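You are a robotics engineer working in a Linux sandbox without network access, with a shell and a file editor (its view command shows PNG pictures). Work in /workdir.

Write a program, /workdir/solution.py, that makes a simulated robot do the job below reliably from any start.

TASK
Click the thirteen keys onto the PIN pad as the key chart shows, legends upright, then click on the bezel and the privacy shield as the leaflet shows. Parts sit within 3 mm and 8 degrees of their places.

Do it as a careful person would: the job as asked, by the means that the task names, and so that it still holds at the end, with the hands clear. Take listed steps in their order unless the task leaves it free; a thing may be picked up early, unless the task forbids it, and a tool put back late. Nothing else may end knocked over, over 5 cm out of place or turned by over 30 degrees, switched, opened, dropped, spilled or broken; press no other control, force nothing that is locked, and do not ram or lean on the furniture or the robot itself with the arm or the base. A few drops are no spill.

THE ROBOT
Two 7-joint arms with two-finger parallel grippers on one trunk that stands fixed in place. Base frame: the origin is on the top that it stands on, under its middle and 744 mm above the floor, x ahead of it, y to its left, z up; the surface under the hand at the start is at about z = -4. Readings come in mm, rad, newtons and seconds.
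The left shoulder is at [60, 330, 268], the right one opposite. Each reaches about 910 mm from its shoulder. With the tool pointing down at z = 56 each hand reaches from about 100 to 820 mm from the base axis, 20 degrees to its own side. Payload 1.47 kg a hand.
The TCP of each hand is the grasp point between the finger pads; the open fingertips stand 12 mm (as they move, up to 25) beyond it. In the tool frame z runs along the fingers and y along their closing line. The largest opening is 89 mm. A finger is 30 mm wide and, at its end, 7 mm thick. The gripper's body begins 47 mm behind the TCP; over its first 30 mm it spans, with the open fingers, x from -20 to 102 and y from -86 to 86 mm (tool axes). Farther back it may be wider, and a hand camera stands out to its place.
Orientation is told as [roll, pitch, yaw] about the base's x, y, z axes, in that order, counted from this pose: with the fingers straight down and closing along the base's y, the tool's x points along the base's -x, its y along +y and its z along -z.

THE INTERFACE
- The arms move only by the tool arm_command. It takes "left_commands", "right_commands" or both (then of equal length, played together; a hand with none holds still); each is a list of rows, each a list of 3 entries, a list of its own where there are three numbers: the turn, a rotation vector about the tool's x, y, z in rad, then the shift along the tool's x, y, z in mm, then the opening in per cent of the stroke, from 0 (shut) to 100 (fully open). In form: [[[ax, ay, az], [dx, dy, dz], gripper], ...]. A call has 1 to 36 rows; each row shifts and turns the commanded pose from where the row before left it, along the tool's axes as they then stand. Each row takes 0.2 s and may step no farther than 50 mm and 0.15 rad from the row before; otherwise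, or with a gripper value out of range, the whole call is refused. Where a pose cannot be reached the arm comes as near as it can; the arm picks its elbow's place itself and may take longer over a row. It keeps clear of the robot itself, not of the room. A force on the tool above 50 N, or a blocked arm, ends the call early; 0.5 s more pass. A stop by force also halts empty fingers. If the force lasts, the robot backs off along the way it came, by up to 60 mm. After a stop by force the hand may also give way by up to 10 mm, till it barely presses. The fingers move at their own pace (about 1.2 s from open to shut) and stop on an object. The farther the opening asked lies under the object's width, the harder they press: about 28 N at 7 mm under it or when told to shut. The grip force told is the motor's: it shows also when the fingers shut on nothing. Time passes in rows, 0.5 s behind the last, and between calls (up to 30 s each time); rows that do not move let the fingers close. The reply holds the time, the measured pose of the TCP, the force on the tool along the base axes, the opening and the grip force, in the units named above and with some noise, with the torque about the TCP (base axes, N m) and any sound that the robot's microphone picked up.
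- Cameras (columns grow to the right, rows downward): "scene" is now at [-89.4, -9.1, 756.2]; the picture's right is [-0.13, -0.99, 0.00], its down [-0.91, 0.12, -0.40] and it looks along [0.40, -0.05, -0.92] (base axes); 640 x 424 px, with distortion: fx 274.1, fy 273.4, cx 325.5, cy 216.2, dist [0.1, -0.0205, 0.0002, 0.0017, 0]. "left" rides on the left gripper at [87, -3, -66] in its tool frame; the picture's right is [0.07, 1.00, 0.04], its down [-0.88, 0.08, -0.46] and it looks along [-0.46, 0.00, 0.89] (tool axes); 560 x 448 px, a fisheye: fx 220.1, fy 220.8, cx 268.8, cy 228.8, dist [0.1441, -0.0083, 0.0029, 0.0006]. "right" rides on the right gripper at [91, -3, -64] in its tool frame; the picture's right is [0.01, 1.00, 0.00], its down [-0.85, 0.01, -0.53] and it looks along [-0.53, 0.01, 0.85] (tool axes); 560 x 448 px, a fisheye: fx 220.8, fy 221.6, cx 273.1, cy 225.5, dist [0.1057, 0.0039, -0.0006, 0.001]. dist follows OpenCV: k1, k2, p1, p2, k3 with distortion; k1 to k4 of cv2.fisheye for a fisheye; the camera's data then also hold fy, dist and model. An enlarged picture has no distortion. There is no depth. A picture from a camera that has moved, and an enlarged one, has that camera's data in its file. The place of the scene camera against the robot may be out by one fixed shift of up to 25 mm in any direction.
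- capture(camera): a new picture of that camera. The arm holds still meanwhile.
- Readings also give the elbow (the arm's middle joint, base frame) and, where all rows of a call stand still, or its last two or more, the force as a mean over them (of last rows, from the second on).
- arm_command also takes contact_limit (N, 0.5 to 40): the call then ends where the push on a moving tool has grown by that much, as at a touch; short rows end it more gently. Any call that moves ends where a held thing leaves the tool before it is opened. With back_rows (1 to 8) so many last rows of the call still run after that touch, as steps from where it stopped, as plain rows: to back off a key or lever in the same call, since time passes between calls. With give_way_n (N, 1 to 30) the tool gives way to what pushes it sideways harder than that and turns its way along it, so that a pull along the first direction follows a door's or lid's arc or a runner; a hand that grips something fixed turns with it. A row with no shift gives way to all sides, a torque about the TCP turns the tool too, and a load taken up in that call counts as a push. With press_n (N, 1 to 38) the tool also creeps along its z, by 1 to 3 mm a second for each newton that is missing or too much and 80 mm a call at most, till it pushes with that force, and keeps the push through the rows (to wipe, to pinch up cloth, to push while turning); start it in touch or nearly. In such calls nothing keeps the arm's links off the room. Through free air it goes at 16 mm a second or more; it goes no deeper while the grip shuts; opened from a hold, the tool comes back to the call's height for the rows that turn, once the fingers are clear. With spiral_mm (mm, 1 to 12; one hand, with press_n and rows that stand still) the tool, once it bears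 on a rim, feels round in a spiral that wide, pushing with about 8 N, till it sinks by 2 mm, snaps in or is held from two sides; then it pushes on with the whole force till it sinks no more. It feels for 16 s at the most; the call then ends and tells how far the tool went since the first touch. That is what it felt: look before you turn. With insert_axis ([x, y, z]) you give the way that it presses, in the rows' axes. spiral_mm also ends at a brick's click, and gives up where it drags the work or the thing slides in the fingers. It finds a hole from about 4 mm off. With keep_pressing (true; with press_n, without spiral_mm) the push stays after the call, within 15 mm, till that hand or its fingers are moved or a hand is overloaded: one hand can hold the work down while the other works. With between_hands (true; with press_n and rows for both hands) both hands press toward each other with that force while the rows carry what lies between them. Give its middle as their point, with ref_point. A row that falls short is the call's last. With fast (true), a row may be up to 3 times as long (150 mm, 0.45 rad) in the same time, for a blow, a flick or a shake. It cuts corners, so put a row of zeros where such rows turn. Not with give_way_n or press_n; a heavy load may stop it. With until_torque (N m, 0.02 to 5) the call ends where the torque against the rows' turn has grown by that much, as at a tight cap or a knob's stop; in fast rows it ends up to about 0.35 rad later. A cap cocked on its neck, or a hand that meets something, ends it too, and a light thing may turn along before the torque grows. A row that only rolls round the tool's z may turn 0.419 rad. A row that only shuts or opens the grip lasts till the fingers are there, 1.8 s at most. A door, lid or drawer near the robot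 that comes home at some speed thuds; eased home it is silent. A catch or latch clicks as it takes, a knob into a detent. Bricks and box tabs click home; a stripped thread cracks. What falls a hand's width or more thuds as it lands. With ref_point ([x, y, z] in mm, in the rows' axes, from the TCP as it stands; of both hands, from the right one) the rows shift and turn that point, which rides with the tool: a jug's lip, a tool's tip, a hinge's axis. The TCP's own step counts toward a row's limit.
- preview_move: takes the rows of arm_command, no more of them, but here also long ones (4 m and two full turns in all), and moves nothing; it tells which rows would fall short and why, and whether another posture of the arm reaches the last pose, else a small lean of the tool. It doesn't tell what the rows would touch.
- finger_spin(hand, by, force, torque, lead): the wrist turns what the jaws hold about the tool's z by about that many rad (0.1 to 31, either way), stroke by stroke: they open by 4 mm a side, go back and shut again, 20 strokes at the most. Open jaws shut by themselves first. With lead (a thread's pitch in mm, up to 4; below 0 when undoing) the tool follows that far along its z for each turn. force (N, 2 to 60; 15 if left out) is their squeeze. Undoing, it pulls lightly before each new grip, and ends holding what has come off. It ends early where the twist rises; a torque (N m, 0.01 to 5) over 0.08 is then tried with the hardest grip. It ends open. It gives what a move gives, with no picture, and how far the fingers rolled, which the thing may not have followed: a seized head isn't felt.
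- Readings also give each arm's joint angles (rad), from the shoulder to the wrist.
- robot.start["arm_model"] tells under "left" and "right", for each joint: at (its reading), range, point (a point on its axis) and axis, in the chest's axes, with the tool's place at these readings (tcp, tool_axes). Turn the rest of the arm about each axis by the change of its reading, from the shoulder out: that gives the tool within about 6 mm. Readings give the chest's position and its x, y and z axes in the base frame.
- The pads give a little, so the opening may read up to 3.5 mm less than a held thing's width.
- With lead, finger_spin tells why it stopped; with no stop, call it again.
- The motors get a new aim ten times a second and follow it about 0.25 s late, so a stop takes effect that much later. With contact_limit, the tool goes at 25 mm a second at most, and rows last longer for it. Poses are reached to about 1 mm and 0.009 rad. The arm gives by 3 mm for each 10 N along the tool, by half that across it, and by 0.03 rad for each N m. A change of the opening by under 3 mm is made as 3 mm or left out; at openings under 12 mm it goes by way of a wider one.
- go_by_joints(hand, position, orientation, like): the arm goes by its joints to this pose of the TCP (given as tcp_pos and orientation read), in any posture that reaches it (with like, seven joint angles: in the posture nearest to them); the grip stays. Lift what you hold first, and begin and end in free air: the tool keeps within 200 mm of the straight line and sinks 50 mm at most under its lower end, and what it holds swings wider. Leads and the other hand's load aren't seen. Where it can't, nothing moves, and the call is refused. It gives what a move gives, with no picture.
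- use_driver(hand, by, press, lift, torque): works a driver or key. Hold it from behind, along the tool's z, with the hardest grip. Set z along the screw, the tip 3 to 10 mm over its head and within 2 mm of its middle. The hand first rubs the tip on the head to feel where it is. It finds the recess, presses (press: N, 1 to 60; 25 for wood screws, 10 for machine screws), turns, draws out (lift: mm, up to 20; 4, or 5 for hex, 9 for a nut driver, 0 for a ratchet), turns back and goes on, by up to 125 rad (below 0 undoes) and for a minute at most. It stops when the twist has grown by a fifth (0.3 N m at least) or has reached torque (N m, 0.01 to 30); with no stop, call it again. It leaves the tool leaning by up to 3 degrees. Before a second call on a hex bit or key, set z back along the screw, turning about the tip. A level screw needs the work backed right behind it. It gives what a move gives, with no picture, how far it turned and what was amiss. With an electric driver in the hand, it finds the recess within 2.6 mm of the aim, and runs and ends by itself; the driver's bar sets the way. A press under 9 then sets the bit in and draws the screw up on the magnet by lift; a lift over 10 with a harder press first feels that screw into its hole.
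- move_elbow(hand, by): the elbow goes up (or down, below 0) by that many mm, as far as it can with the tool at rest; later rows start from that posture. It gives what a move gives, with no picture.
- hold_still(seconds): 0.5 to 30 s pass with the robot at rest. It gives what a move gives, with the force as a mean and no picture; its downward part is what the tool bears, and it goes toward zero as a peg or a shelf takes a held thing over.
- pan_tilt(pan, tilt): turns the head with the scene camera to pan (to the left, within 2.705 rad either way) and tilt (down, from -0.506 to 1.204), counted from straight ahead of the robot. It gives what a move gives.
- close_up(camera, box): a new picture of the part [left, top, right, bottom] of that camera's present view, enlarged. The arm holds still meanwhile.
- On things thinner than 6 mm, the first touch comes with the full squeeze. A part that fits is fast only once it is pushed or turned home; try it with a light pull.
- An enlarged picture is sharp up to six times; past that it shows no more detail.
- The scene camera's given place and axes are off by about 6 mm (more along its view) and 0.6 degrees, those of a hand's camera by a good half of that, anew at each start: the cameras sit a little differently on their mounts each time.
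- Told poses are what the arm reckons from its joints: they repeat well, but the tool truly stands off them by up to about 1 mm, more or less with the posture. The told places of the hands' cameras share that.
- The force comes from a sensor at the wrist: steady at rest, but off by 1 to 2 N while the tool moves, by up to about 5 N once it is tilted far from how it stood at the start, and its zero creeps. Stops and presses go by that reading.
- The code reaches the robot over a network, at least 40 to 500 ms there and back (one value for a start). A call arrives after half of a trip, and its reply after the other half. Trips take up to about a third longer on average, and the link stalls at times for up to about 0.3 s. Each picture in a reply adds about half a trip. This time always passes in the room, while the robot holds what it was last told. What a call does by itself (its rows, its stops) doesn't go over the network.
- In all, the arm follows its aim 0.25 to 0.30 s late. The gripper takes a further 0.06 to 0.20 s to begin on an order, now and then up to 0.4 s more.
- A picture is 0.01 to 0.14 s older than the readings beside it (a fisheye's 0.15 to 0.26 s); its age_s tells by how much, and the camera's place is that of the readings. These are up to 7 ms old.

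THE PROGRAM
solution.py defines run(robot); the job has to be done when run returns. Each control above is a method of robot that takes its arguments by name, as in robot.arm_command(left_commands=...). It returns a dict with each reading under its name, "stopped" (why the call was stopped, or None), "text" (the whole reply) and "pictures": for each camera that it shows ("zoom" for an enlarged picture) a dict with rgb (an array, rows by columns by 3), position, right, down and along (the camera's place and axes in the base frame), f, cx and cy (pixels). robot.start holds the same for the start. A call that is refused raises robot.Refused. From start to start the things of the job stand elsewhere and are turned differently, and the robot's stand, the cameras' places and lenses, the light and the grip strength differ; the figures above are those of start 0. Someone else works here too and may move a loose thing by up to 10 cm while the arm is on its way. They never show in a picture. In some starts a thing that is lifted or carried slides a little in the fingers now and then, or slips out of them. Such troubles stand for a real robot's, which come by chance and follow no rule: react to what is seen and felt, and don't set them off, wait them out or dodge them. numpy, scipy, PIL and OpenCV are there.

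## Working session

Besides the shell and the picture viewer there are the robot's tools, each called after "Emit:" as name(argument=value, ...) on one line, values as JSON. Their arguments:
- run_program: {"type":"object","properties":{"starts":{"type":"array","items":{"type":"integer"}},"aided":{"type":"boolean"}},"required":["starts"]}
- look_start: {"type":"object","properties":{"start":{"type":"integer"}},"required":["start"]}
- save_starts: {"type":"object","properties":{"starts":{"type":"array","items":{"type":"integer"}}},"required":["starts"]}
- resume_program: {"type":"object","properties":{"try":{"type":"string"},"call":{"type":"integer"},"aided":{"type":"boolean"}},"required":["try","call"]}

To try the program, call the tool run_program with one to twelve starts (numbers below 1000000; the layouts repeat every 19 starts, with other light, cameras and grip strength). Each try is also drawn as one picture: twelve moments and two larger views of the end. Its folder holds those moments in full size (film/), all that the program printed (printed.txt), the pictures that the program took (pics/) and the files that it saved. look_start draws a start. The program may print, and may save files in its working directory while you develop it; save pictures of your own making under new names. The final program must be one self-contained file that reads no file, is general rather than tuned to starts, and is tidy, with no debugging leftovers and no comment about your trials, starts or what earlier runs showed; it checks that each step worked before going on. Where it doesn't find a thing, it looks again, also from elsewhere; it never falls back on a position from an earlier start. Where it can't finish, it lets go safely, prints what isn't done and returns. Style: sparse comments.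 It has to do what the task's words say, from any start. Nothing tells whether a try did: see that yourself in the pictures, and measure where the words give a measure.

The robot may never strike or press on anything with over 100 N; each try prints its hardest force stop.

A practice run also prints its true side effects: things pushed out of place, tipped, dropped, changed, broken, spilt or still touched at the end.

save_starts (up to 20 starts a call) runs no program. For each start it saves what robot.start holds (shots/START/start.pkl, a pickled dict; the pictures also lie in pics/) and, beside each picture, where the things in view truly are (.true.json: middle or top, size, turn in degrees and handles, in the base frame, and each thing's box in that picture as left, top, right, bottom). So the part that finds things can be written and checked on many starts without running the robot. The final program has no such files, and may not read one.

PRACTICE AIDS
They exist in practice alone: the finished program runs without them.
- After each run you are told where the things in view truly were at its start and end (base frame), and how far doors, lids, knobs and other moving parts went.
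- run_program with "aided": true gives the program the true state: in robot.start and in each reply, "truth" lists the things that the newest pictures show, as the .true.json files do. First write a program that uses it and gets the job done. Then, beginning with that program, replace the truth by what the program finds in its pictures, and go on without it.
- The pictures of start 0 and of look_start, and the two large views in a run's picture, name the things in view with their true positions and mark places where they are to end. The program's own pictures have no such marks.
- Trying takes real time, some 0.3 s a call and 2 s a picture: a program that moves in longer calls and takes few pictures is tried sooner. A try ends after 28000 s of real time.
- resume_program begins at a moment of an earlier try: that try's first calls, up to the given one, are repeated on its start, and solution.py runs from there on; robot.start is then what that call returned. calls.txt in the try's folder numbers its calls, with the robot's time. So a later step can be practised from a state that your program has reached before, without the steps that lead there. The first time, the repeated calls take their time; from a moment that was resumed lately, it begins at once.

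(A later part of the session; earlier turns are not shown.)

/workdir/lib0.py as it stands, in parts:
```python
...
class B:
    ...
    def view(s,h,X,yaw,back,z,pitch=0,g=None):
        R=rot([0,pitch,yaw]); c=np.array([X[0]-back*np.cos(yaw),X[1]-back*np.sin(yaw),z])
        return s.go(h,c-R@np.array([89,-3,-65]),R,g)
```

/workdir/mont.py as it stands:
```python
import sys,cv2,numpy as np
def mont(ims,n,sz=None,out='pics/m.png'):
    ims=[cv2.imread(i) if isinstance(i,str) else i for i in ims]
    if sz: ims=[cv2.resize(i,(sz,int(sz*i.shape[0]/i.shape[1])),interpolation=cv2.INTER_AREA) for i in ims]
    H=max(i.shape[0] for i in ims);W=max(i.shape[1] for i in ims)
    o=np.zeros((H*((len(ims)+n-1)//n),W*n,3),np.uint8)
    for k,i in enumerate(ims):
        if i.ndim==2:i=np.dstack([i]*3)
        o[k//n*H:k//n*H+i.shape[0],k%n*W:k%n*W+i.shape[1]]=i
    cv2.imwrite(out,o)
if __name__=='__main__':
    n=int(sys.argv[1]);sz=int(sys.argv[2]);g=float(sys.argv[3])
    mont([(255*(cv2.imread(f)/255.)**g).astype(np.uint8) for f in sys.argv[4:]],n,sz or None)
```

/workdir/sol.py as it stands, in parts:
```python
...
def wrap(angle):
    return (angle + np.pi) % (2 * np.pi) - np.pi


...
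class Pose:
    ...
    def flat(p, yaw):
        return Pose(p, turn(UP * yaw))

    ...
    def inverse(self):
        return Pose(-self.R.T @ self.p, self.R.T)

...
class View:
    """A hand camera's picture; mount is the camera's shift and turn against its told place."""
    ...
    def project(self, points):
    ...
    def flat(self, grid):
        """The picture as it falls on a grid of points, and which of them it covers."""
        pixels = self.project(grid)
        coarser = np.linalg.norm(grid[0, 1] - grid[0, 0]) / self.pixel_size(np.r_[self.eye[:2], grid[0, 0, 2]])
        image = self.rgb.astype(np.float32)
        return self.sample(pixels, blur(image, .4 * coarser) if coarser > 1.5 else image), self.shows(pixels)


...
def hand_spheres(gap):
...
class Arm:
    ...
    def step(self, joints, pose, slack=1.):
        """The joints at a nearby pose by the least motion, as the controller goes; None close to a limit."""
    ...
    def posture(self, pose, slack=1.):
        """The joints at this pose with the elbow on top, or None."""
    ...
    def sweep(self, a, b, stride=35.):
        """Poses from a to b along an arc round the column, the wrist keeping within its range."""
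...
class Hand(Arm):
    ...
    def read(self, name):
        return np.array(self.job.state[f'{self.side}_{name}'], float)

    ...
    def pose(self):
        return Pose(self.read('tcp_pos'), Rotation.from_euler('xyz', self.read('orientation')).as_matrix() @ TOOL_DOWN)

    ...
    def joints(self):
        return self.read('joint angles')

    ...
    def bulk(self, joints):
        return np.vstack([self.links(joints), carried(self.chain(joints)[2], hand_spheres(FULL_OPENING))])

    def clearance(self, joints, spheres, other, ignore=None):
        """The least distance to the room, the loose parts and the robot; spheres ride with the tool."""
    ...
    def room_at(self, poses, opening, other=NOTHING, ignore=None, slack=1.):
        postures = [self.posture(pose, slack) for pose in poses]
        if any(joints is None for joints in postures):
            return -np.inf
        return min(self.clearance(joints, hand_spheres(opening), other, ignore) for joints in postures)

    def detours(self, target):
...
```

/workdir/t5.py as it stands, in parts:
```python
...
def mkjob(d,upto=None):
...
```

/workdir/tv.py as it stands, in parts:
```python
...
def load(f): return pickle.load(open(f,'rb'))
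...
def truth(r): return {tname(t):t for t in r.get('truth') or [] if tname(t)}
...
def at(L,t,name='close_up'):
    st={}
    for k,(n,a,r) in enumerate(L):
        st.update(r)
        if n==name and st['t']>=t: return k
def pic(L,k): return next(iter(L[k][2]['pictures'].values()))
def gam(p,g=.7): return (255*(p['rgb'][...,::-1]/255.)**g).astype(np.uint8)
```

Emit:
run_program(starts=[20,21,22,23,24,25], aided=true)

```text
start 20: the program ran to its end; ended at 2841 s after 1973 calls; force stops 0; side effects: none; picture: runs/014_start20/film.png
truly, at the start (base frame, mm): number one key middle [108.0, -71.0, 4.0], turned -1.0 degrees; number two key middle [106.0, -238.0, 4.0], turned -73.0 degrees; number three key middle [372.0, -175.0, 4.0], turned 130.0 degrees; number four key middle [468.0, 392.0, 4.0], turned 71.0 degrees; number five key middle [262.0, -122.0, 4.0], turned -96.0 degrees; number six key middle [377.0, 284.0, 4.0], turned -96.0 degrees; number seven key middle [431.0, -81.0, 4.0], turned -100.0 degrees; number eight key middle [297.0, 276.0, 4.0], turned -99.0 degrees; number nine key middle [483.0, 182.0, 4.0], turned 4.0 degrees; number zero key middle [248.0, 402.0, 4.0], turned -125.0 degrees; cancel key middle [426.0, -6.0, 4.0], turned 85.0 degrees; clear key middle [224.0, 209.0, 4.0], turned -44.0 degrees; enter key middle [498.0, -142.0, 4.0], turned 123.0 degrees; key bezel middle [198.0, 48.0, 7.0], turned 165.0 degrees; privacy shield middle [327.0, -59.0, 17.0], turned 173.0 degrees; pin pad leaflet middle [644.0, -117.0, 131.0], turned -87.0 degrees
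truly, at the end (base frame, mm): number one key middle [380.0, 97.0, 35.0], turned -87.0 degrees; number two key middle [381.0, 75.0, 35.0], turned -89.0 degrees; number three key middle [382.0, 53.0, 35.0], turned -90.0 degrees; number four key middle [363.0, 97.0, 35.0], turned -88.0 degrees; number five key middle [364.0, 75.0, 35.0], turned -87.0 degrees; number six key middle [365.0, 53.0, 35.0], turned -89.0 degrees; number seven key middle [346.0, 96.0, 35.0], turned -89.0 degrees; number eight key middle [347.0, 74.0, 35.0], turned -88.0 degrees; number nine key middle [348.0, 52.0, 35.0], turned -88.0 degrees; number zero key middle [330.0, 74.0, 35.0], turned -89.0 degrees; cancel key middle [312.0, 95.0, 35.0], turned -89.0 degrees; clear key middle [313.0, 73.0, 35.0], turned -88.0 degrees; enter key middle [314.0, 51.0, 35.0], turned -87.0 degrees; key bezel middle [333.0, 132.0, 29.0], turned -84.0 degrees; privacy shield middle [340.0, 27.0, 41.0], turned -113.0 degrees; key chart middle [600.0, 278.0, 131.0], turned -86.0 degrees
Stopped: the shield is nowhere to be seen. Not fitted: shield
calls 1974 real 2254 cpu 542

start 21: the program ran to its end; ended at 1367 s after 917 calls; force stops 0; side effects: none; picture: runs/014_start21/film.png
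truly, at the start (base frame, mm): number one key middle [456.0, 46.0, -2.0], turned -88.0 degrees; number two key middle [345.0, -158.0, -2.0], turned -53.0 degrees; number three key middle [242.0, 291.0, -2.0], turned 117.0 degrees; number four key middle [471.0, -247.0, -2.0], turned -61.0 degrees; number five key middle [369.0, -191.0, -2.0], turned 100.0 degrees; number six key middle [271.0, 164.0, -2.0], turned -80.0 degrees; number seven key middle [424.0, -131.0, -2.0], turned 158.0 degrees; number eight key middle [216.0, -108.0, -2.0], turned -19.0 degrees; number nine key middle [322.0, 89.0, -2.0], turned 140.0 degrees; number zero key middle [281.0, 208.0, -2.0], turned 74.0 degrees; cancel key middle [302.0, -102.0, -2.0], turned 29.0 degrees; clear key middle [239.0, -296.0, -2.0], turned 154.0 degrees; enter key middle [388.0, 95.0, -2.0], turned 128.0 degrees; key bezel middle [357.0, 254.0, 0.0], turned 171.0 degrees; privacy shield middle [368.0, -264.0, 10.0], turned 92.0 degrees; key chart middle [610.0, 178.0, 125.0], turned -90.0 degrees
truly, at the end (base frame, mm): number one key middle [373.0, 11.0, 29.0], turned -87.0 degrees; number two key middle [374.0, -11.0, 29.0], turned -87.0 degrees; number three key middle [375.0, -33.0, 29.0], turned -89.0 degrees; number four key middle [356.0, 10.0, 30.0], turned -89.0 degrees; number five key middle [357.0, -12.0, 29.0], turned -89.0 degrees; number six key middle [358.0, -34.0, 29.0], turned -88.0 degrees; number seven key middle [339.0, 9.0, 29.0], turned -86.0 degrees; number eight key middle [333.0, -14.0, 31.0], turned -72.0 degrees; number nine key middle [341.0, -35.0, 29.0], turned -86.0 degrees; number zero key middle [210.0, 70.0, -1.0], turned -19.0 degrees; cancel key middle [305.0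, 7.0, 29.0], turned -86.0 degrees; clear key middle [306.0, -15.0, 29.0], turned -87.0 degrees; enter key middle [307.0, -37.0, 29.0], turned -88.0 degrees; key bezel middle [357.0, 254.0, 0.0], turned 171.0 degrees; privacy shield middle [368.0, -264.0, 10.0], turned 92.0 degrees; key chart middle [610.0, 178.0, 125.0], turned -90.0 degrees
truly, parts that move: first receipt printer turns from 0 (shut) to 40 (open) degrees: -0 at the start, -0 to -0 on the way, -0 at the end
Stopped: the key 4 is out of reach. Not fitted: key 4, key 8, key 0, bezel, shield
calls 918 real 975 cpu 144

start 22: the program ran to its end; ended at 2072 s after 1190 calls; force stops 0; side effects: none; picture: runs/014_start22/film.png
truly, at the start (base frame, mm): number one key middle [309.0, 109.0, -1.0], turned 82.0 degrees; number two key middle [343.0, -308.0, -1.0], turned -33.0 degrees; number three key middle [410.0, -105.0, -1.0], turned 15.0 degrees; number four key middle [313.0, -126.0, -1.0], turned 123.0 degrees; number five key middle [207.0, -30.0, -1.0], turned -17.0 degrees; number six key middle [184.0, 27.0, -1.0], turned -171.0 degrees; number seven key middle [206.0, 137.0, -1.0], turned -65.0 degrees; number eight key middle [206.0, -185.0, -1.0], turned 120.0 degrees; number nine key middle [262.0, 140.0, -1.0], turned 32.0 degrees; number zero key middle [405.0, 105.0, -1.0], turned -68.0 degrees; cancel key middle [254.0, -103.0, -1.0], turned -166.0 degrees; clear key middle [448.0, -18.0, -1.0], turned -153.0 degrees; enter key middle [347.0, 141.0, -1.0], turned -44.0 degrees; key bezel middle [238.0, 279.0, 2.0], turned 33.0 degrees; privacy shield middle [448.0, -200.0, 12.0], turned 36.0 degrees; key chart middle [560.0, 196.0, 126.0], turned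 -72.0 degrees
truly, at the end (base frame, mm): number one key middle [347.0, 15.0, 30.0], turned -81.0 degrees; number two key middle [350.0, -7.0, 30.0], turned -82.0 degrees; number three key middle [353.0, -29.0, 30.0], turned -82.0 degrees; number four key middle [330.0, 13.0, 30.0], turned -81.0 degrees; number five key middle [333.0, -9.0, 30.0], turned -83.0 degrees; number six key middle [336.0, -31.0, 30.0], turned -85.0 degrees; number seven key middle [313.0, 10.0, 30.0], turned -83.0 degrees; number eight key middle [316.0, -11.0, 30.0], turned -82.0 degrees; number nine key middle [319.0, -33.0, 30.0], turned -82.0 degrees; number zero key middle [299.0, -14.0, 30.0], turned -84.0 degrees; cancel key middle [279.0, 6.0, 30.0], turned -84.0 degrees; clear key middle [282.0, -16.0, 30.0], turned -82.0 degrees; enter key middle [351.0, 241.0, -1.0], turned -151.0 degrees; key bezel middle [238.0, 279.0, 2.0], turned 33.0 degrees; privacy shield middle [448.0, -200.0, 12.0], turned 36.0 degrees; pin pad leaflet middle [628.0, -147.0, 126.0], turned -82.0 degrees
Stopped: the key ENTER is out of reach. Not fitted: key ENTER, bezel, shield
calls 1191 real 1334 cpu 146

start 23: the program ran to its end; ended at 2229 s after 1358 calls; force stops 0; side effects: none; picture: runs/014_start23/film.png
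truly, at the start (base frame, mm): number one key middle [310.0, 67.0, -2.0], turned -91.0 degrees; number two key middle [257.0, -339.0, -2.0], turned 79.0 degrees; number three key middle [451.0, -115.0, -2.0], turned 74.0 degrees; number four key middle [115.0, -99.0, -2.0], turned -8.0 degrees; number five key middle [340.0, -151.0, -2.0], turned -180.0 degrees; number six key middle [273.0, 162.0, -2.0], turned 18.0 degrees; number seven key middle [223.0, -138.0, -2.0], turned -97.0 degrees; number eight key middle [106.0, 95.0, -2.0], turned -91.0 degrees; number nine key middle [440.0, -35.0, -2.0], turned -30.0 degrees; number zero key middle [137.0, -201.0, -2.0], turned 135.0 degrees; cancel key middle [180.0, -152.0, -2.0], turned 21.0 degrees; clear key middle [280.0, 127.0, -2.0], turned -18.0 degrees; enter key middle [212.0, 61.0, -2.0], turned -99.0 degrees; key bezel middle [119.0, 211.0, 0.0], turned -65.0 degrees; privacy shield middle [389.0, -443.0, 10.0], turned -168.0 degrees; pin pad leaflet middle [614.0, -133.0, 125.0], turned -75.0 degrees
truly, at the end (base frame, mm): number one key middle [314.0, -8.0, 29.0], turned -77.0 degrees; number two key middle [319.0, -30.0, 29.0], turned -77.0 degrees; number three key middle [325.0, -51.0, 29.0], turned -76.0 degrees; number four key middle [298.0, -12.0, 29.0], turned -75.0 degrees; number five key middle [303.0, -34.0, 29.0], turned -76.0 degrees; number six key middle [308.0, -55.0, 29.0], turned -76.0 degrees; number seven key middle [281.0, -16.0, 29.0], turned -76.0 degrees; number eight key middle [286.0, -38.0, 29.0], turned -76.0 degrees; number nine key middle [292.0, -59.0, 29.0], turned -76.0 degrees; number zero key middle [270.0, -42.0, 29.0], turned -76.0 degrees; cancel key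 middle [248.0, -25.0, 29.0], turned -76.0 degrees; clear key middle [253.0, -46.0, 29.0], turned -76.0 degrees; enter key middle [259.0, -67.0, 29.0], turned -77.0 degrees; key bezel middle [288.0, -37.0, 30.0], turned -76.0 degrees; privacy shield middle [293.0, -36.0, 46.0], turned -76.0 degrees; pin pad leaflet middle [614.0, -133.0, 125.0], turned -75.0 degrees

calls 1359 real 1489 cpu 167

start 24: the program ran to its end; ended at 4679 s after 2934 calls; force stops 0; side effects: none; picture: runs/014_start24/film.png
truly, at the start (base frame, mm): number one key middle [132.0, 169.0, 5.0], turned -110.0 degrees; number two key middle [199.0, -258.0, 5.0], turned 46.0 degrees; number three key middle [422.0, -202.0, 5.0], turned 83.0 degrees; number four key middle [373.0, 8.0, 5.0], turned 105.0 degrees; number five key middle [216.0, -216.0, 5.0], turned 68.0 degrees; number six key middle [350.0, -268.0, 5.0], turned 111.0 degrees; number seven key middle [244.0, -392.0, 5.0], turned 117.0 degrees; number eight key middle [323.0, 81.0, 5.0], turned -161.0 degrees; number nine key middle [269.0, 123.0, 5.0], turned 151.0 degrees; number zero key middle [219.0, -80.0, 5.0], turned 140.0 degrees; cancel key middle [468.0, -134.0, 5.0], turned -40.0 degrees; clear key middle [445.0, 174.0, 5.0], turned -84.0 degrees; enter key middle [470.0, -199.0, 5.0], turned -42.0 degrees; key bezel middle [171.0, 58.0, 7.0], turned 165.0 degrees; privacy shield middle [391.0, -341.0, 17.0], turned -61.0 degrees; key chart middle [618.0, 81.0, 132.0], turned -97.0 degrees
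truly, at the end (base frame, mm): 
Stopped: the key 1 is out of reach. Not fitted: key 1, key 2, key 4, key 5, key 8, key 9, bezel, shield
calls 2935 real 3491 cpu 465

start 25: the program ran to its end; ended at 6905 s after 4796 calls; force stops 0; side effects: none; picture: runs/014_start25/film.png
truly, at the start (base frame, mm): number one key middle [48.0, 182.0, -4.0], turned -54.0 degrees; number two key middle [363.0, 439.0, -4.0], turned -15.0 degrees; number three key middle [213.0, 10.0, -4.0], turned -69.0 degrees; number four key middle [303.0, -275.0, -4.0], turned 137.0 degrees; number five key middle [185.0, 214.0, -4.0], turned -135.0 degrees; number six key middle [284.0, 441.0, -4.0], turned 172.0 degrees; number seven key middle [384.0, -14.0, -4.0], turned 111.0 degrees; number eight key middle [198.0, 61.0, -4.0], turned 136.0 degrees; number nine key middle [296.0, 276.0, -4.0], turned 23.0 degrees; number zero key middle [471.0, 218.0, -4.0], turned -134.0 degrees; cancel key middle [285.0, 52.0, -4.0], turned -80.0 degrees; clear key middle [234.0, 296.0, -4.0], turned 89.0 degrees; enter key middle [122.0, 35.0, -4.0], turned 136.0 degrees; key bezel middle [413.0, 284.0, -2.0], turned -97.0 degrees; privacy shield middle [393.0, -153.0, 8.0], turned -47.0 degrees; pin pad leaflet middle [592.0, -48.0, 123.0], turned -87.0 degrees
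truly, at the end (base frame, mm): number one key middle [347.0, 163.0, 27.0], turned -89.0 degrees; number two key middle [319.0, 131.0, 27.0], turned -130.0 degrees; number three key middle [348.0, 119.0, 27.0], turned -88.0 degrees; number four key middle [330.0, 162.0, 27.0], turned -88.0 degrees; number five key middle [339.0, 139.0, 27.0], turned -89.0 degrees; number six key middle [331.0, 118.0, 27.0], turned -90.0 degrees; number eight key middle [291.0, -10.0, -4.0], turned -56.0 degrees; number nine key middle [252.0, -56.0, 8.0], turned -113.0 degrees; number zero key middle [305.0, 145.0, 27.0], turned -85.0 degrees; cancel key middle [279.0, 161.0, 27.0], turned -88.0 degrees; clear key middle [280.0, 139.0, 27.0], turned -88.0 degrees; enter key middle [280.0, 117.0, 27.0], turned -89.0 degrees; key bezel middle [413.0, 284.0, -2.0], turned -97.0 degrees; privacy shield middle [393.0, -153.0, 8.0], turned -47.0 degrees; key chart middle [600.0, 294.0, 123.0], turned -90.0 degrees; pin pad leaflet middle [592.0, -48.0, 123.0], turned -87.0 degrees
truly, parts that move: first receipt printer turns from 0 (shut) to 40 (open) degrees: -0 at the start, -0 to -0 on the way, -0 at the end
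Stopped: the key 2 is out of reach. Not fitted: key 2, key 5, key 7, key 8, key 9, key 0, bezel, shield
calls 4797 real 4955 cpu 512
```

```bash
cd /workdir && cat > t16.py <<'E'
from tv import *
import sys
# compact story of a run: injected drops, plans and setbacks, with the truth in the pad's frame
def story(d,t0=0,t1=1e9):
    L=load(d+'/log.pkl');out=open(d+'/out.txt').read()
    m=re.findall(r'mount \[[^]]*\].*pad \[([^]]*)\]',out)[-1];yaw=np.median([float(x) for x in re.findall(r'pad view.*\] (\S+)',out)])
    pad=Pose.flat(np.array(m.split(),float),np.radians(yaw));H=[];t=0
    for n,a,r in L:
        t=r.get('t',t);H.append((t,truth(r)))
    def tr(nm,t):
        for u,T in H:
            if u>=t and nm in T:
                x=T[nm];p=pad.inverse()(x['centre']);return '(%.0f,%.0f,%.0f y%.0f t%d)'%(*p,np.degrees(wrap(np.radians(x['yaw']-yaw))),x['tilt'])
        return '?'
    line='';cur=None;t=0;last=None;rep=0
    def flush():
        if '!' in line or 'DROP' in line: print(line[:int(os.environ.get('W',420))])
    for l in out.splitlines():
        m=re.match(r'(key \w+|bezel|shield) plan (\w)\w+ w (\S+) cost (\d+) park \d \[.*\] (\d) (\w*) t (\S+)',l)
        if m:
            t=float(m[7]);nm=m[1].split()[-1]
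            if not t0<=t<=t1: continue
            if nm!=cur: flush();line=f'{t:.0f} {nm}:';cur=nm
            tok=f' {m[2]}{"XseUs"[int(m[5])] if m[5]!="4" else ""}{m[4]}{"m" if m[6] else ""}'+(tr(nm,t) if '!' in line or m[5]!='4' else '')
        elif not t0<=t<=t1: continue
        elif 'INJECT' in l: tok=' DROP'
        elif l.startswith('SETBACK'):
            w=l.split();tok=' !'+next((x for x in('slipped','reach','missed','expected','askew','nowhere','click','sit','stuck','into','seat','way','caught','refused') if x in l),l)
            if 'slipped' in l or 'sit right' in l: tok+=tr(cur,float(w[-1])+2)
        elif 'after ' in l: tok=' P'
        elif l.startswith('  patch'): tok=' patch'+('0' if 'None' in l else '')
        elif l.startswith('  leaning'): tok=' lean'+l.split()[1]
        else: continue
        if tok!=last: line+=tok
        last=tok
    flush()
if __name__=='__main__':
    for d in sys.argv[1:]: print('==',d);story(d)
E
python3 t16.py runs/014_start2[0-3]
```

```text
== runs/014_start20
320 1: r0 DROP !slipped(32,-131,-19 y-6 t0) !reach
352 2: r13m l13m l10m l7m r13m !expected r13m(303,-252,-25 y15 t0) DROP !slipped(29,-88,-25 y-174 t179) lU7m(29,-88,-25 y-174 t179) rU14m(119,-141,-25 y-170 t180) rs0m(166,-178,-24 y-60 t97) rs0m(119,-140,-24 y120 t97) !expected rs14m(119,-140,-24 y120 t97) r0(169,-176,-25 y-59 t0) P
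802 5: r0 DROP !slipped(-1,17,7 y1 t0) P
911 7: r0 DROP !slipped(-85,-83,-24 y-11 t97) ls4m(-85,-83,-24 y-11 t97) !expected le4m(-85,-83,-24 y-11 t97) !expected ls4m(-85,-83,-24 y-11 t97) !expected le4m(-85,-83,-24 y-11 t97) !expected ls4m(-85,-83,-24 y-11 t97) !expected le4m(-85,-83,-24 y-11 t97) !expected ls4m(-85,-83,-24 y-11 t97) !expected
1226 CANCEL: l3 DROP !slipped(102,-117,-25 y134 t0) l3(102,-117,-25 y134 t0) P
1369 ENTER: r0 DROP !slipped(22,-34,7 y2 t0) P
1505 7: re4m(-85,-83,-24 y-11 t97) !expected ls4m(-85,-83,-24 y-11 t97) !expected le4m(-85,-83,-24 y-11 t97) !expected ls4m(-85,-83,-24 y-11 t97) !expected le4m(-85,-83,-24 y-11 t97) !expected ls4m(-85,-83,-24 y-11 t97) !expected le4m(-85,-83,-24 y-11 t97) !expected ls4m(-85,-83,-24 y-11 t97) !expected le4m(-85,-83,-24 y-11 t97) !expected ls4m(-85,-83,-24 y-11 t97) le14m(118,-141,-24 y-70 t97) !expected ls14m(118,-14
1750 bezel: r0 DROP !slipped(-20,-16,18 y-9 t5) P !click P
1840 shield: r0 DROP !slipped(47,-9,12 y-25 t28) !seat patch lean0.59 l0(47,-9,12 y-25 t28) !expected patch lean0.6 l0(47,-9,12 y-25 t28) !expected patch lean0.59 l0(47,-9,12 y-25 t28) !expected patch lean0.59 l0(47,-9,12 y-25 t28) !expected patch lean0.57 l0(47,-9,12 y-25 t28) !expected patch lean0.57 l0(47,-9,12 y-25 t28) !expected patch lean0.57 l0(47,-9,12 y-25 t28) !expected patch lean0.57 l0(47,-9,12 y-25 t28) 
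== runs/014_start21
158 1: r6m DROP !slipped(-7,-123,-24 y-105 t0) r0(-7,-123,-24 y-105 t0) P
294 3: r3 DROP !slipped(-285,-90,-24 y158 t180) lU7m(-285,-90,-24 y158 t180) !expected lU7m(-285,-90,-24 y158 t180) lU14m(-127,-84,-24 y168 t180) !reach
427 4: r0 DROP !slipped(-15,13,10 y-33 t29) ls0m(-15,13,10 y-33 t29) ls14m(-15,13,10 y-33 t29) rs14m(-15,13,10 y-33 t29) !expected !reach
582 5: r0 !into r0(-9,-131,-24 y152 t0) P
786 7: r0 DROP !slipped(-22,0,8 y1 t0) P
842 8: r0 DROP !slipped(4,-6,9 y26 t56) !reach
936 0: l3 DROP !slipped(-61,-93,-23 y50 t97) ls4m(-61,-93,-23 y50 t97) re0m(-9,-131,-23 y151 t97) !expected rs0m(-9,-131,-23 y151 t97) patch rX18m(-89,-126,-23 y68 t97) !reach
1141 CANCEL: r0 DROP !slipped(-22,-34,8 y1 t0) P
1190 CLEAR: l3 DROP !slipped(0,-34,8 y0 t0) P
1302 3: l0 P !reach
== runs/014_start22
210 1: l0 DROP !slipped(-22,34,7 y1 t0) P
350 3: r0 DROP !slipped(82,106,-24 y-61 t97) !reach
450 5: r0 DROP !slipped(-5,-49,9 y-93 t100) patch rX16m(-5,-49,9 y-93 t100) !slipped(-20,-97,-25 y144 t180) rU14m(-20,-97,-25 y144 t180) ls0m(-132,-124,-24 y126 t97) rs14m(22,-111,-24 y103 t97) l0(-98,-166,-25 y131 t0) P
751 6: l0 DROP !slipped(-47,-115,-25 y39 t180) rU14m(-47,-115,-25 y39 t180) ls0m(-94,-129,-24 y124 t97) ls0m(-16,-105,-24 y146 t97) rs14m(-95,-94,-24 y152 t97) r0(-51,-132,-25 y123 t0) P
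1051 7: l0 r0 DROP !slipped(-99,-52,-24 y38 t97) ls14m(-99,-52,-24 y38 t97) r0(117,-13,-25 y170 t0) P
1292 9: l0 DROP !slipped(-92,28,-25 y107 t0) rs0m(-92,28,-25 y107 t0) ls14m(-92,28,-25 y107 t0) l0(-92,28,-25 y107 t0) P
1489 0: r0 DROP !slipped(-87,74,-25 y-159 t180) rU18m(-87,74,-25 y-159 t180) rU14m(-124,-9,-25 y-175 t180) ls0m(-128,-85,-24 y-59 t97) rs14m(-16,-105,-24 y-34 t97) r0(-53,-133,-25 y-57 t0) P
1791 CANCEL: r3 DROP !slipped(-22,-33,7 y-2 t0) P
1850 CLEAR: r3 DROP !slipped(-0,-34,7 y0 t0) P
1906 ENTER: l0 DROP !slipped(-191,98,-24 y88 t97) ls14m(-191,98,-24 y88 t97) !slipped(-245,70,-25 y-69 t180) !reach
1991 3: r0 P !reach
== runs/014_start23
268 2: l0 DROP !slipped(0,34,8 y-1 t0) P
332 3: r0 DROP !slipped(84,52,-24 y66 t180) re4m(84,52,-24 y66 t180) !expected lU14m(84,52,-24 y66 t180) rs0m(119,89,-23 y171 t97) !expected re0m(119,89,-23 y171 t97) !expected rs0m(119,89,-23 y171 t97) !expected re4m(119,89,-23 y171 t97) !expected rs0m(119,89,-23 y171 t97) !expected
463 4: r3 DROP !slipped(-29,-113,-24 y-126 t0) r0(-29,-113,-24 y-126 t0) P
596 6: r0 DROP !slipped(20,26,8 y-0 t145) patch rX17m(20,26,8 y-0 t145) !missed patch rX17m(20,25,8 y1 t127) !missed patch rX20m(20,25,8 y1 t127) rU14m(-100,28,-24 y-5 t180) rs14m(-124,80,-23 y101 t97) l0(-105,20,-24 y-12 t0) P
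876 7: r3 DROP !slipped(-20,-19,7 y-58 t97) patch lX17m(-20,-19,7 y-58 t97) rs14m(-106,30,-23 y-78 t97) r0(-122,80,-24 y-79 t0) r3(-122,80,-24 y-79 t0) r0(-122,80,-24 y-79 t0) P
1270 0: l3 DROP !slipped(91,-46,-23 y109 t97) rs4m(91,-46,-23 y109 t97) re14m(100,20,-23 y22 t97) !expected rs14m(100,20,-23 y22 t97) l0(-105,19,-24 y-10 t0) P
1466 CANCEL: l0 DROP !slipped(22,-126,-21 y-7 t100) re14m(22,-126,-21 y-7 t100) !way re14m(22,-126,-21 y-7 t100) !way re14m(22,-126,-21 y-7 t100) !way re14m(22,-126,-21 y-7 t100) !way re14m(22,-126,-21 y-7 t100) !way re14m(22,-126,-21 y-7 t100) !way re14m(22,-126,-21 y-7 t100) !way
1507 CLEAR: r0 !way r0(-161,34,-24 y58 t0) !way r0(-161,34,-24 y58 t0) !way r0(-161,34,-24 y58 t0) !way r0(-161,34,-24 y58 t0) !way r0(-161,34,-24 y58 t0) !way r0(-161,34,-24 y58 t0) !way r0(-161,34,-24 y58 t0) !way
1565 3: le0m(119,89,-23 y171 t97) !expected rs0m(119,89,-23 y171 t97) !expected re4m(119,89,-23 y171 t97) !missed re4m(118,90,-23 y170 t97) !expected rs0m(118,90,-23 y170 t97) rs14m(99,20,-23 y163 t97) l0(-106,32,-24 y179 t0) P
1867 CLEAR: r0 DROP !slipped(44,-150,-23 y124 t97) patch lX17m(44,-150,-23 y124 t97) !missed rs14m(44,-150,-23 y124 t97) l0(-114,-19,-24 y173 t0) P
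2054 bezel: l18m DROP !slipped(-142,-20,-22 y-95 t0) l0(-142,-20,-22 y-95 t0) P
2166 shield: r0 DROP !slipped(-0,7,26 y-0 t0) P
```

```bash
cd /workdir && show(){ grep -n -B$3 -m1 -E "$2" runs/014_start$1/out.txt | cut -c1-140; echo; }; show 20 "key 1 is out of reach" 6; show 21 "key 3 is out of reach" 9; show 21 "key 4 is out of reach" 8;  show 21 "key 8 is out of reach" 8; show 21 "key 0 is out of reach" 14; show 22 "key 3 is out of reach" 4; show 22 "ENTER is out of reach" 9; show 23 "no way" 7
```

```text
49-1:0.96  <- examine right [105. -71. 113.] 2
50-  picked [108.1 -70.   -1.1] gap 12.0 off [0.3 0.5 0.2]
51-  INJECT key 1 1 11 339.1
52-SETBACK the key 1 slipped out of the fingers 342.4
53-9:0.91  <- examine right [365. 112. 220.] 4
54-  fallen [460.  45.  -1.] [(0.6, -177), (0.38, -177), (0.27, -177)]
55:SETBACK the key 1 is out of reach 351.5

75-  fallen [410. 158.  -8.] [(0.57, -85), (0.35, -86), (0.32, 95)]
76-  fallen [415.  60.  -8.] [(0.31, -88), (0.57, 1), (0.35, 92)]
77-  fallen [438.  62.  -8.] [(0.36, 82), (0.32, 80), (0.38, 92)]
78- <- examine left [522.  85. 221.] 3
79-  fallen [550.  28.  -8.] [(0.55, 78), (0.41, 78), (0.27, -102)]
80-  fallen [592.  28.  -8.] [(0.49, 92), (0.33, 31), (0.23, -102)]
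81-  fallen [450.  50.  -8.] [(0.44, 2), (0.52, 3), (0.45, 2)]
82- <- examine left [532. 310. 219.] 2
83-  fallen [510. 222.  -8.] [(0.66, -1), (0.37, 81), (0.29, 179)]
84:SETBACK the key 3 is out of reach 427.3

108-3:0.95 9:0.96 ENTER:0.92  <- examine left [376. 133. 220.] 1
109-  fallen [332.  58.  -8.] [(0.65, 92), (0.3, 92), (0.23, -88)]
110-key 4 plan right w 20 cost 14 park 0 [329.  62.  -8.] 1 move t 563.8
111-9:0.96  <- examine right [326. 121.  97.] 0
112-  fallen [329.  62.  -8.] [(0.3, -88), (0.3, 38), (0.45, 92)]
113-SETBACK the key 4 does not lie as expected 575.2
114- <- examine right [507.  43. 221.] 4
115-  fallen [590.  60.  -8.] [(0.38, 74), (0.76, 73), (0.24, 73)]
116:SETBACK the key 4 is out of reach 582.1

162-  sits None
163- <- examine right [505.  45. 219.] 3
164-  fallen [558.  62.  -8.] [(0.37, 77), (0.48, 75), (0.32, 72)]
165-  fallen [550.  28.  -8.] [(0.41, 58), (0.52, 47), (0.35, -122)]
166-  fallen [450.  50.  -8.] [(0.4, 3), (0.4, 12), (0.43, -177)]
167-CANCEL:0.95  <- examine right [287. -70. 220.] 0
168-CANCEL:0.81  <- examine right [ 365. -105.  220.] 3
169-  fallen [358. -82.  -8.] [(0.71, 93), (0.31, 93), (0.24, 93)]
170:SETBACK the key 8 is out of reach 876.7

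211-CANCEL:0.85  <- examine right [ 363. -105.  218.] 0
212- <- examine left [238. 155. 220.] 4
213-  fallen [145. 382.  -8.] [(0.4, -91), (0.23, -96), (0.34, -1)]
214-  fallen [145. 355.  -8.] [(0.23, -1), (0.16, -1), (0.27, -1)]
215-  fallen [142. 275.  -8.] [(0.39, 1), (0.29, -6), (0.45, 178)]
216-  patch (array([306., -86.,  22.]), np.float64(2.0))
217-key 0 plan right w 17 cost 18 park 0 [298. -90.  -8.] 0 move t 1091.5
218-  picked [298.2 -89.7  -7.6] gap 20.4 off [-0.2  0.   0.4]
219-  set down [205. -20.  21.] [ 0.6 -0.  -0.1] [ 0.469  0.068  0.641  2.71  -0.119  0.377  0.086]
220-CANCEL:0.96  <- examine right [191. -15. 221.] 2
221-  fallen [210.  72.  -8.] [(0.55, 70), (0.34, 150), (0.35, 70)]
222-  fallen [282. -85.  -8.] [(0.39, 93), (0.29, 98), (0.3, -87)]
223- <- examine right [ 310. -112.  219.] 1
224-  fallen [282. -85.  -8.] [(0.7, 93), (0.41, 92), (0.37, 93)]
225:SETBACK the key 0 is out of reach 1140.6

55-  fallen [ 438. -198.   -6.] [(0.01, 48), (0.01, 0), (0.01, 24)]
56- <- examine right [532.  45. 220.] 2
57-  fallen [580.  72.  -6.] [(0.31, 179), (0.41, -90), (0.22, -1)]
58-  fallen [532.  62.  -6.] [(0.41, -123), (0.76, 8), (0.42, 53)]
59:SETBACK the key 3 is out of reach 386.2

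303-  fallen [387. 191.  -6.] [(0.76, 98), (0.41, -175), (0.36, 95)]
304-  fallen [387. 192.  -6.] [(0.46, -169), (0.3, 1), (0.35, -105)]
305-  picked [387.6 191.8  -6.7] gap 19.6 off [ 0.2 -0.  -0.1]
306-SETBACK the key ENTER slipped out of the fingers 1971.4
307- <- examine left [537. 324. 330.] 2
308-  fallen [490. 290.  -6.] [(0.4, -65), (0.29, 15), (0.26, 18)]
309-  fallen [545. 308.  -6.] [(0.23, -72), (0.29, 10), (0.21, 108)]
310- <- examine left [352. 245. 220.] 2
311-  fallen [468. 282.  -6.] [(0.66, -58), (0.51, -58), (0.22, 122)]
312:SETBACK the key ENTER is out of reach 1990.6

247-  INJECT key CANCEL 9 13 1482.8
248-SETBACK the key CANCEL slipped out of the fingers 1487.7
249-  measure key CANCEL CANCEL 0.51
250-  sits None
251- <- examine left [160. -51. 220.] 1
252-  fallen [170. -90.  -8.] [(0.48, -88), (0.67, 97), (0.33, 13)]
253-key CANCEL plan right w 14 cost 14 park 0 [171. -90.  -8.] 2 move t 1495.5
254:SETBACK the left arm finds no way to [393. 398. 500.] 1499.2
```

```bash
cd /workdir && W=330 python3 t16.py runs/014_start2[45] | awk '/==/{n=0} n++<11'
```

```text
== runs/014_start24
221 1: r0 DROP !slipped(-11,18,6 y-90 t5) re14m(-11,18,6 y-90 t5) !expected re14m(-11,18,6 y-90 t5) !expected re14m(-11,18,6 y-90 t5) !expected rs24m(-11,18,6 y-90 t5) !expected re14m(-11,18,6 y-90 t5) !expected re24m(-11,18,6 y-90 t5) !expected re14m(-11,18,6 y-90 t5) !expected
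431 3: r3 DROP !slipped(81,115,-24 y1 t97) rs16m(81,115,-24 y1 t97) re24m(-134,-41,-24 y11 t97) !expected re14m(-134,-41,-24 y11 t97) !expected rs14m(-134,-41,-24 y11 t97) l0(-207,38,-24 y115 t0) P
666 4: l0 DROP !slipped(-81,-33,-24 y-76 t180) rU14m(-81,-33,-24 y-76 t180) rs14m(-127,-39,-24 y-62 t97) r0(-100,29,-24 y172 t0) !into P r0(-134,-42,-24 y151 t0) !into r0(-133,-41,-24 y-120 t0) !slipped(-173,-23,-24 y-100 t172) lU4m(-173,-23,-24 y-100 t172) !expected ls4m(-173,-23,-24 y-100 t172) !expected
1157 5: l0 !into P r0(-133,-82,-24 y-145 t0) !slipped(7,17,10 y-3 t29) !seat
1419 2: re14m(-0,34,6 y-1 t3) !expected re14m(-0,34,6 y-1 t3) !expected rs24m(-0,34,6 y-1 t3) !expected re14m(-0,34,6 y-1 t3) !expected
1489 5: re14m(7,17,10 y-3 t29) !expected re14m(7,17,10 y-3 t29) !expected re14m(7,17,10 y-3 t29) !expected !reach
1535 6: r0 DROP !slipped(132,84,-24 y-17 t0) r0(132,84,-24 y-17 t0) !into r0(-132,-81,-24 y66 t0) !slipped(113,17,-24 y-21 t97) re14m(113,17,-24 y-21 t97) !expected rs0m(113,17,-24 y-21 t97) ls14m(-132,-82,-24 y65 t97) l0(-109,42,-24 y77 t0) !into l0(-132,-80,-24 y35 t0) !into
2067 7: r7m !way r7m(289,-68,-24 y-150 t0) !way r7m(289,-68,-24 y-150 t0) !way r7m(289,-68,-24 y-150 t0) !way r7m(289,-68,-24 y-150 t0) !way r7m(289,-68,-24 y-150 t0) !way r7m(289,-68,-24 y-150 t0) !way r7m(289,-68,-24 y-150 t0) !way
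2072 8: l6m DROP !slipped(-107,-53,-24 y85 t180) rU14m(-107,-53,-24 y85 t180) rs0m(-99,33,-24 y-8 t97) !reach
2247 9: l0 DROP !slipped(31,-23,6 y-36 t180) ls14m(31,-23,6 y-36 t180) patch rX17m(31,-23,6 y-36 t180) !missed re14m(31,-23,6 y-36 t180) !expected re14m(31,-23,6 y-36 t180) !expected re14m(31,-23,6 y-36 t180) !expected re14m(31,-23,6 y-36 t180) !expected re14m(31,-23,6 y-36 t180) !expected
== runs/014_start25
265 2: l0 DROP !slipped(7,8,8 y-5 t74) !reach
429 5: r0 !into r0(150,-27,-24 y-38 t0) !into l0(150,-27,-24 y-128 t0) !into l0(151,-26,-24 y-57 t0) !expected l3(174,18,-24 y-70 t0) !into l0(151,-26,-24 y-57 t0) !into l3(150,-27,-24 y-57 t0) !into l3(150,-26,-24 y-57 t0) !into
1100 6: l0 DROP !slipped(40,13,6 y-30 t4) patch lX13m(40,13,6 y-30 t4) !missed patch lX13m(40,13,6 y-30 t4) !missed patch lX17m(40,13,6 y-30 t4) !missed patch lX20m(40,13,6 y-30 t4) l0(116,58,-24 y45 t0) P
1474 7: l0 DROP !slipped(-103,16,-23 y79 t97) patch0 ls0m(-103,16,-23 y79 t97) re14m(189,-68,-23 y115 t97) re13m(189,-68,-23 y115 t97) !expected patch0 !reach
1674 8: l0 !into l0(109,-106,-24 y-154 t0) !into l0(109,-106,-24 y115 t0) !into l0(109,-106,-24 y25 t0) !into l3(109,-105,-24 y-66 t0) !into l0(109,-106,-24 y-65 t0) !into l3(110,-105,-24 y-65 t0) !into l3(109,-106,-24 y-65 t0) !into
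2418 9: l0 !into l0(108,-106,-13 y25 t0) !missed l0(109,-106,-13 y25 t0) !missed r0(108,-106,-13 y25 t0) !askew r0(103,20,-24 y-38 t0) !into r3(111,14,-24 y-38 t0) !into r0(109,13,-24 y-38 t0) !into r3(189,-68,-11 y-36 t8) !expected
2891 0: r0 DROP !slipped(-4,-8,7 y-0 t180) patch lX13m(-4,-8,7 y-0 t180) !missed patch lX16m(-4,-8,7 y-0 t180) !missed patch lX16m(-4,-8,7 y-0 t180) !missed patch lX13m(-4,-8,7 y-0 t180) !missed patch lX17m(-4,-8,7 y-0 t180) !missed patch lX17m(-4,-8,7 y-0 t180) !missed patch lX17m(-4,-8,7 y-0 t180) !missed
3225 CANCEL: r3 DROP !slipped(-53,-133,-23 y34 t97) ls14m(-53,-133,-23 y34 t97) r0(114,4,-24 y9 t0) P
3434 ENTER: r3 P !reach
3486 5: r3 !into r0(150,-27,-24 y-38 t0) !into r3(148,-27,-24 y-36 t0) !slipped(1,26,7 y-0 t92) patch lX17m(1,26,7 y-0 t92) !missed patch lX20m(1,26,7 y-0 t92) !missed patch lX23m(1,26,7 y0 t92) !missed patch lX24m(1,26,7 y0 t92) !missed patch lX17m(1,26,7 y0 t92) !missed !reach
```

```bash
cd /workdir && cat > t17.py <<'E'
from t5 import *
ims=[]
for s,t,nm in [(23,596,'6'),(23,876,'7'),(25,1100,'6'),(25,2891,'0'),(24,2247,'9'),(22,450,'5')]:
    d=f'runs/014_start{s}';job,L=mkjob(d);out=open(d+'/out.txt').read().splitlines()
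    i=next(i for i,l in enumerate(out) if (m:=re.match(rf'key {nm} plan.*\] 0 move t (\S+)',l)) and float(m[1])>t)
    tt=float(out[i].split()[-1]);print(s,*[l[:90] for l in out[i-1:i+2]],sep=' | ')
    k=at(L,tt-.01);k=k if L[k][0]=='close_up' else k
    st={}
    for n,a,r in L[:k+1]: st.update(r)
    h=job.hands[L[k][1]['camera']=='left'];v=View(pic(L,k),h.mount);T=truth(L[k][2])[nm];print('   true',T['centre'],T['yaw'],T['tilt'])
    u,w=v.project(np.array(T['centre'],float)).astype(int);im=gam(pic(L,k));ims.append(cv2.resize(im[max(0,w-70):w+70,max(0,u-70):u+70],(420,420)))
mont(ims,3)
E
python3 t17.py
```

```text
23 |   patch (array([316., -50.,  22.]), np.float64(23.0)) | key 6 plan right w 17 cost 17 park 0 [316. -48.  28.] 0 move t 628.3 |   miss [-0.7 -0.2  2.3] 1.5
   true [317.0, -51.0, 30.0] -76.0 145
23 |   patch (array([263., -21.,  22.]), np.float64(63.0)) | key 7 plan left w 17 cost 17 park 0 [265. -22.  22.] 0 move t 925.1 |   picked [264.7 -22.   22.2] gap 20.4 off [ 0.4 -0.   0.3]
   true [263.0, -23.0, 29.0] -134.0 97
25 |   patch (array([327., 108.,  20.]), np.float64(45.0)) | key 6 plan left w 17 cost 13 park 0 [328. 111.  26.] 0 move t 1168.4 |   miss [ 0.4 -0.   5.2] 31.9
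   true [327.0, 101.0, 26.0] -119.0 4
25 |   patch (array([305., 147.,  20.]), np.float64(23.0)) | key 0 plan left w 17 cost 13 park 0 [308. 146.  26.] 0 move t 2950.3 |   miss [ 0.2 -0.3  4.9] 31.9
   true [305.0, 144.0, 27.0] -89.0 180
24 |   patch (array([ 333., -117.,   30.]), np.float64(87.0)) | key 9 plan right w 17 cost 17 park 0 [ 336. -115.   35.] 0 move t 2370.9 |   miss [1.6 2.9 5.3] 1.9
   true [301.0, -136.0, 35.0] -129.0 180
22 |   patch (array([266., -14.,  24.]), np.float64(8.0)) | key 5 plan right w 17 cost 16 park 0 [268. -13.  24.] 0 move t 498.0 |   picked [267.7 -12.9  23.6] gap 13.7 off [ 0.2 -0.   0. ]
   true [267.0, -13.0, 33.0] -175.0 100
```

View /workdir/pics/m.png

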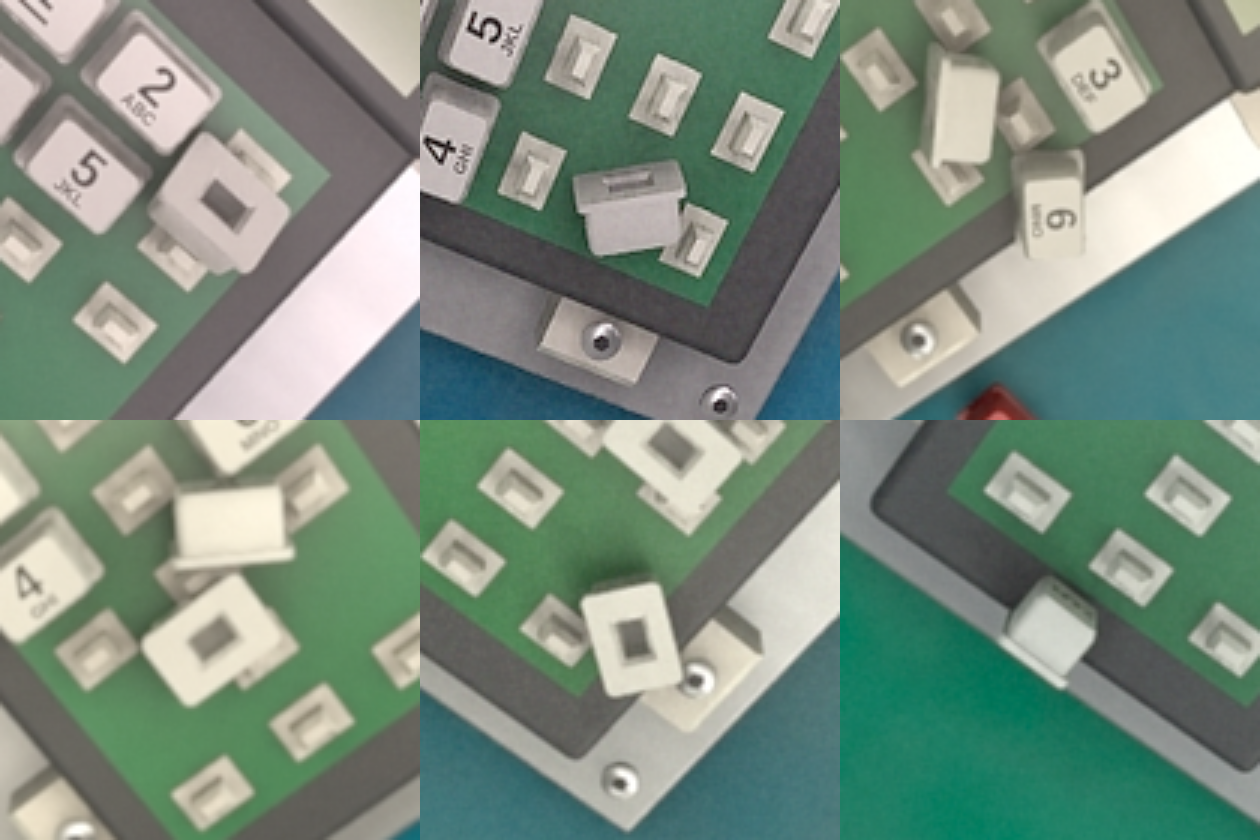

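```bash
cd /workdir && cat > t18.py <<'E'
from t5 import *
for d in sys.argv[1:]:
  out=open(d+'/out.txt').read();job,L=mkjob(d)
  for side,tgt,t in sorted(set(re.findall(r'the (\w+) arm finds no way to \[(.*)\] (\S+)',out)))[:3]:
    st={}
    for k,(n,a,r) in enumerate(L):
        if r.get('t',0)>float(t)+.01: break
        st.update(r)
    job.state.update(st)
    for p in job.parts: p.pose=None
    h=job.hands[side=='left'];print(d,t,side,tgt,h.pose.p,h.joints.round(2),np.round(h.posture(h.pose,.6),2) if h.posture(h.pose,.6) is not None else None,'other',h.other.pose.p,'park room',[round(h.room_at([p],88.8)) for p,_ in h.parks],'wall',job.room.walls[0][1].round())
    target=min((p for p,_ in h.parks),key=lambda p:np.linalg.norm(p.p-np.array(tgt.split(),float)));spheres=hand_spheres(88.8);other=h.other.bulk(h.other.joints)
    for corners in list(h.detours(target))[:3]:
        poses = [pose for a, b in zip([h.pose] + corners, corners) for pose in h.sweep(a, b)]
        j=h.joints;o=[]
        for p in poses:
            j2=h.step(j,p,.6)
            if j2 is None: o.append('None');break
            j=j2;o.append(round(h.clearance(j,spheres,other)))
        print('   ',*o,j.round(2))
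E
python3 t18.py runs/014_start2[345]
```

```text
runs/014_start23 1499.2 left 393. 398. 500. [159.6 -51.  219.7] [ 1.26 -0.24  0.05  2.32  0.02  1.07 -0.02] [ 1.32 -0.24 -0.    2.32  0.01  1.07 -0.01] other [ 393.7 -398.1  499.5] park room [46, 89] wall 490.0
    94 88 76 65 54 44 36 27 20 13 8 2 -2 -5 -8 -11 -12 -13 -13 [ 0.61 -0.38 -0.55  1.54 -0.21  1.92  0.22]
    94 94 94 94 94 93 92 91 90 90 90 90 91 91 90 80 70 60 51 41 32 23 14 6 -2 -9 -16 -16 [ 0.65 -0.38 -0.57  1.53 -0.22  1.93  0.24]
    94 94 94 94 94 93 92 91 90 90 90 89 89 89 89 89 90 90 84 72 61 50 40 29 20 10 1 -8 -16 -16 [ 0.64 -0.38 -0.56  1.54 -0.21  1.93  0.23]
runs/014_start23 1500.5 left 393. 398. 500. [159.6 -50.9 219.7] [ 1.26 -0.24  0.05  2.32  0.02  1.07 -0.02] [ 1.32 -0.24 -0.    2.32  0.01  1.07 -0.01] other [ 393.7 -398.1  499.5] park room [46, 89] wall 490.0
    94 88 76 65 54 44 35 27 20 13 8 2 -2 -6 -8 -11 -12 -13 -13 [ 0.61 -0.38 -0.55  1.54 -0.21  1.92  0.22]
    94 94 94 94 94 93 92 91 90 90 90 90 91 91 90 80 70 60 50 41 32 23 14 6 -2 -9 -16 -16 [ 0.65 -0.38 -0.57  1.53 -0.22  1.93  0.24]
    94 94 94 94 94 93 92 91 90 90 90 89 89 89 89 89 90 90 84 72 61 50 40 29 20 10 1 -8 -16 -16 [ 0.64 -0.38 -0.56  1.54 -0.21  1.93  0.23]
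runs/014_start23 1501.8 left 393. 398. 500. [159.6 -50.9 219.7] [ 1.26 -0.24  0.05  2.32  0.02  1.07 -0.02] [ 1.32 -0.24 -0.    2.32  0.01  1.07 -0.01] other [ 393.7 -398.1  499.5] park room [46, 89] wall 490.0
    94 88 76 65 54 44 35 27 20 13 8 2 -2 -6 -8 -11 -12 -13 -13 [ 0.61 -0.38 -0.55  1.54 -0.21  1.92  0.22]
    94 94 94 94 94 93 92 91 90 90 90 90 91 91 90 80 70 60 50 41 32 23 14 6 -2 -9 -16 -16 [ 0.65 -0.38 -0.57  1.53 -0.22  1.93  0.24]
    94 94 94 94 94 93 92 91 90 90 90 89 89 89 89 89 90 90 84 72 61 50 40 29 20 10 1 -8 -16 -16 [ 0.64 -0.38 -0.56  1.54 -0.21  1.93  0.23]
runs/014_start24 2071.9 left 400. 330. 500. [249.6  29.4 114.5] [ 0.98 -0.2   0.03  2.61 -0.    0.73  0.01] [ 1.01 -0.2   0.    2.61 -0.01  0.73  0.01] other [ 391.1 -398.3  499.6] park room [36, 82] wall 508.0
    53 37 24 14 5 -1 -6 -9 -11 -11 -11 -10 -9 -6 -3 0 [ 0.53 -0.33 -0.37  1.54 -0.13  1.91  0.14]
    55 41 31 24 20 18 19 22 28 36 46 59 52 45 38 31 25 19 13 8 4 -1 -4 -4 [ 0.59 -0.34 -0.41  1.54 -0.14  1.91  0.15]
    55 41 31 24 20 18 19 22 28 36 46 59 77 82 82 82 74 63 53 44 36 28 20 14 7 2 -3 -3 [ 0.57 -0.34 -0.4   1.54 -0.14  1.91  0.15]
```

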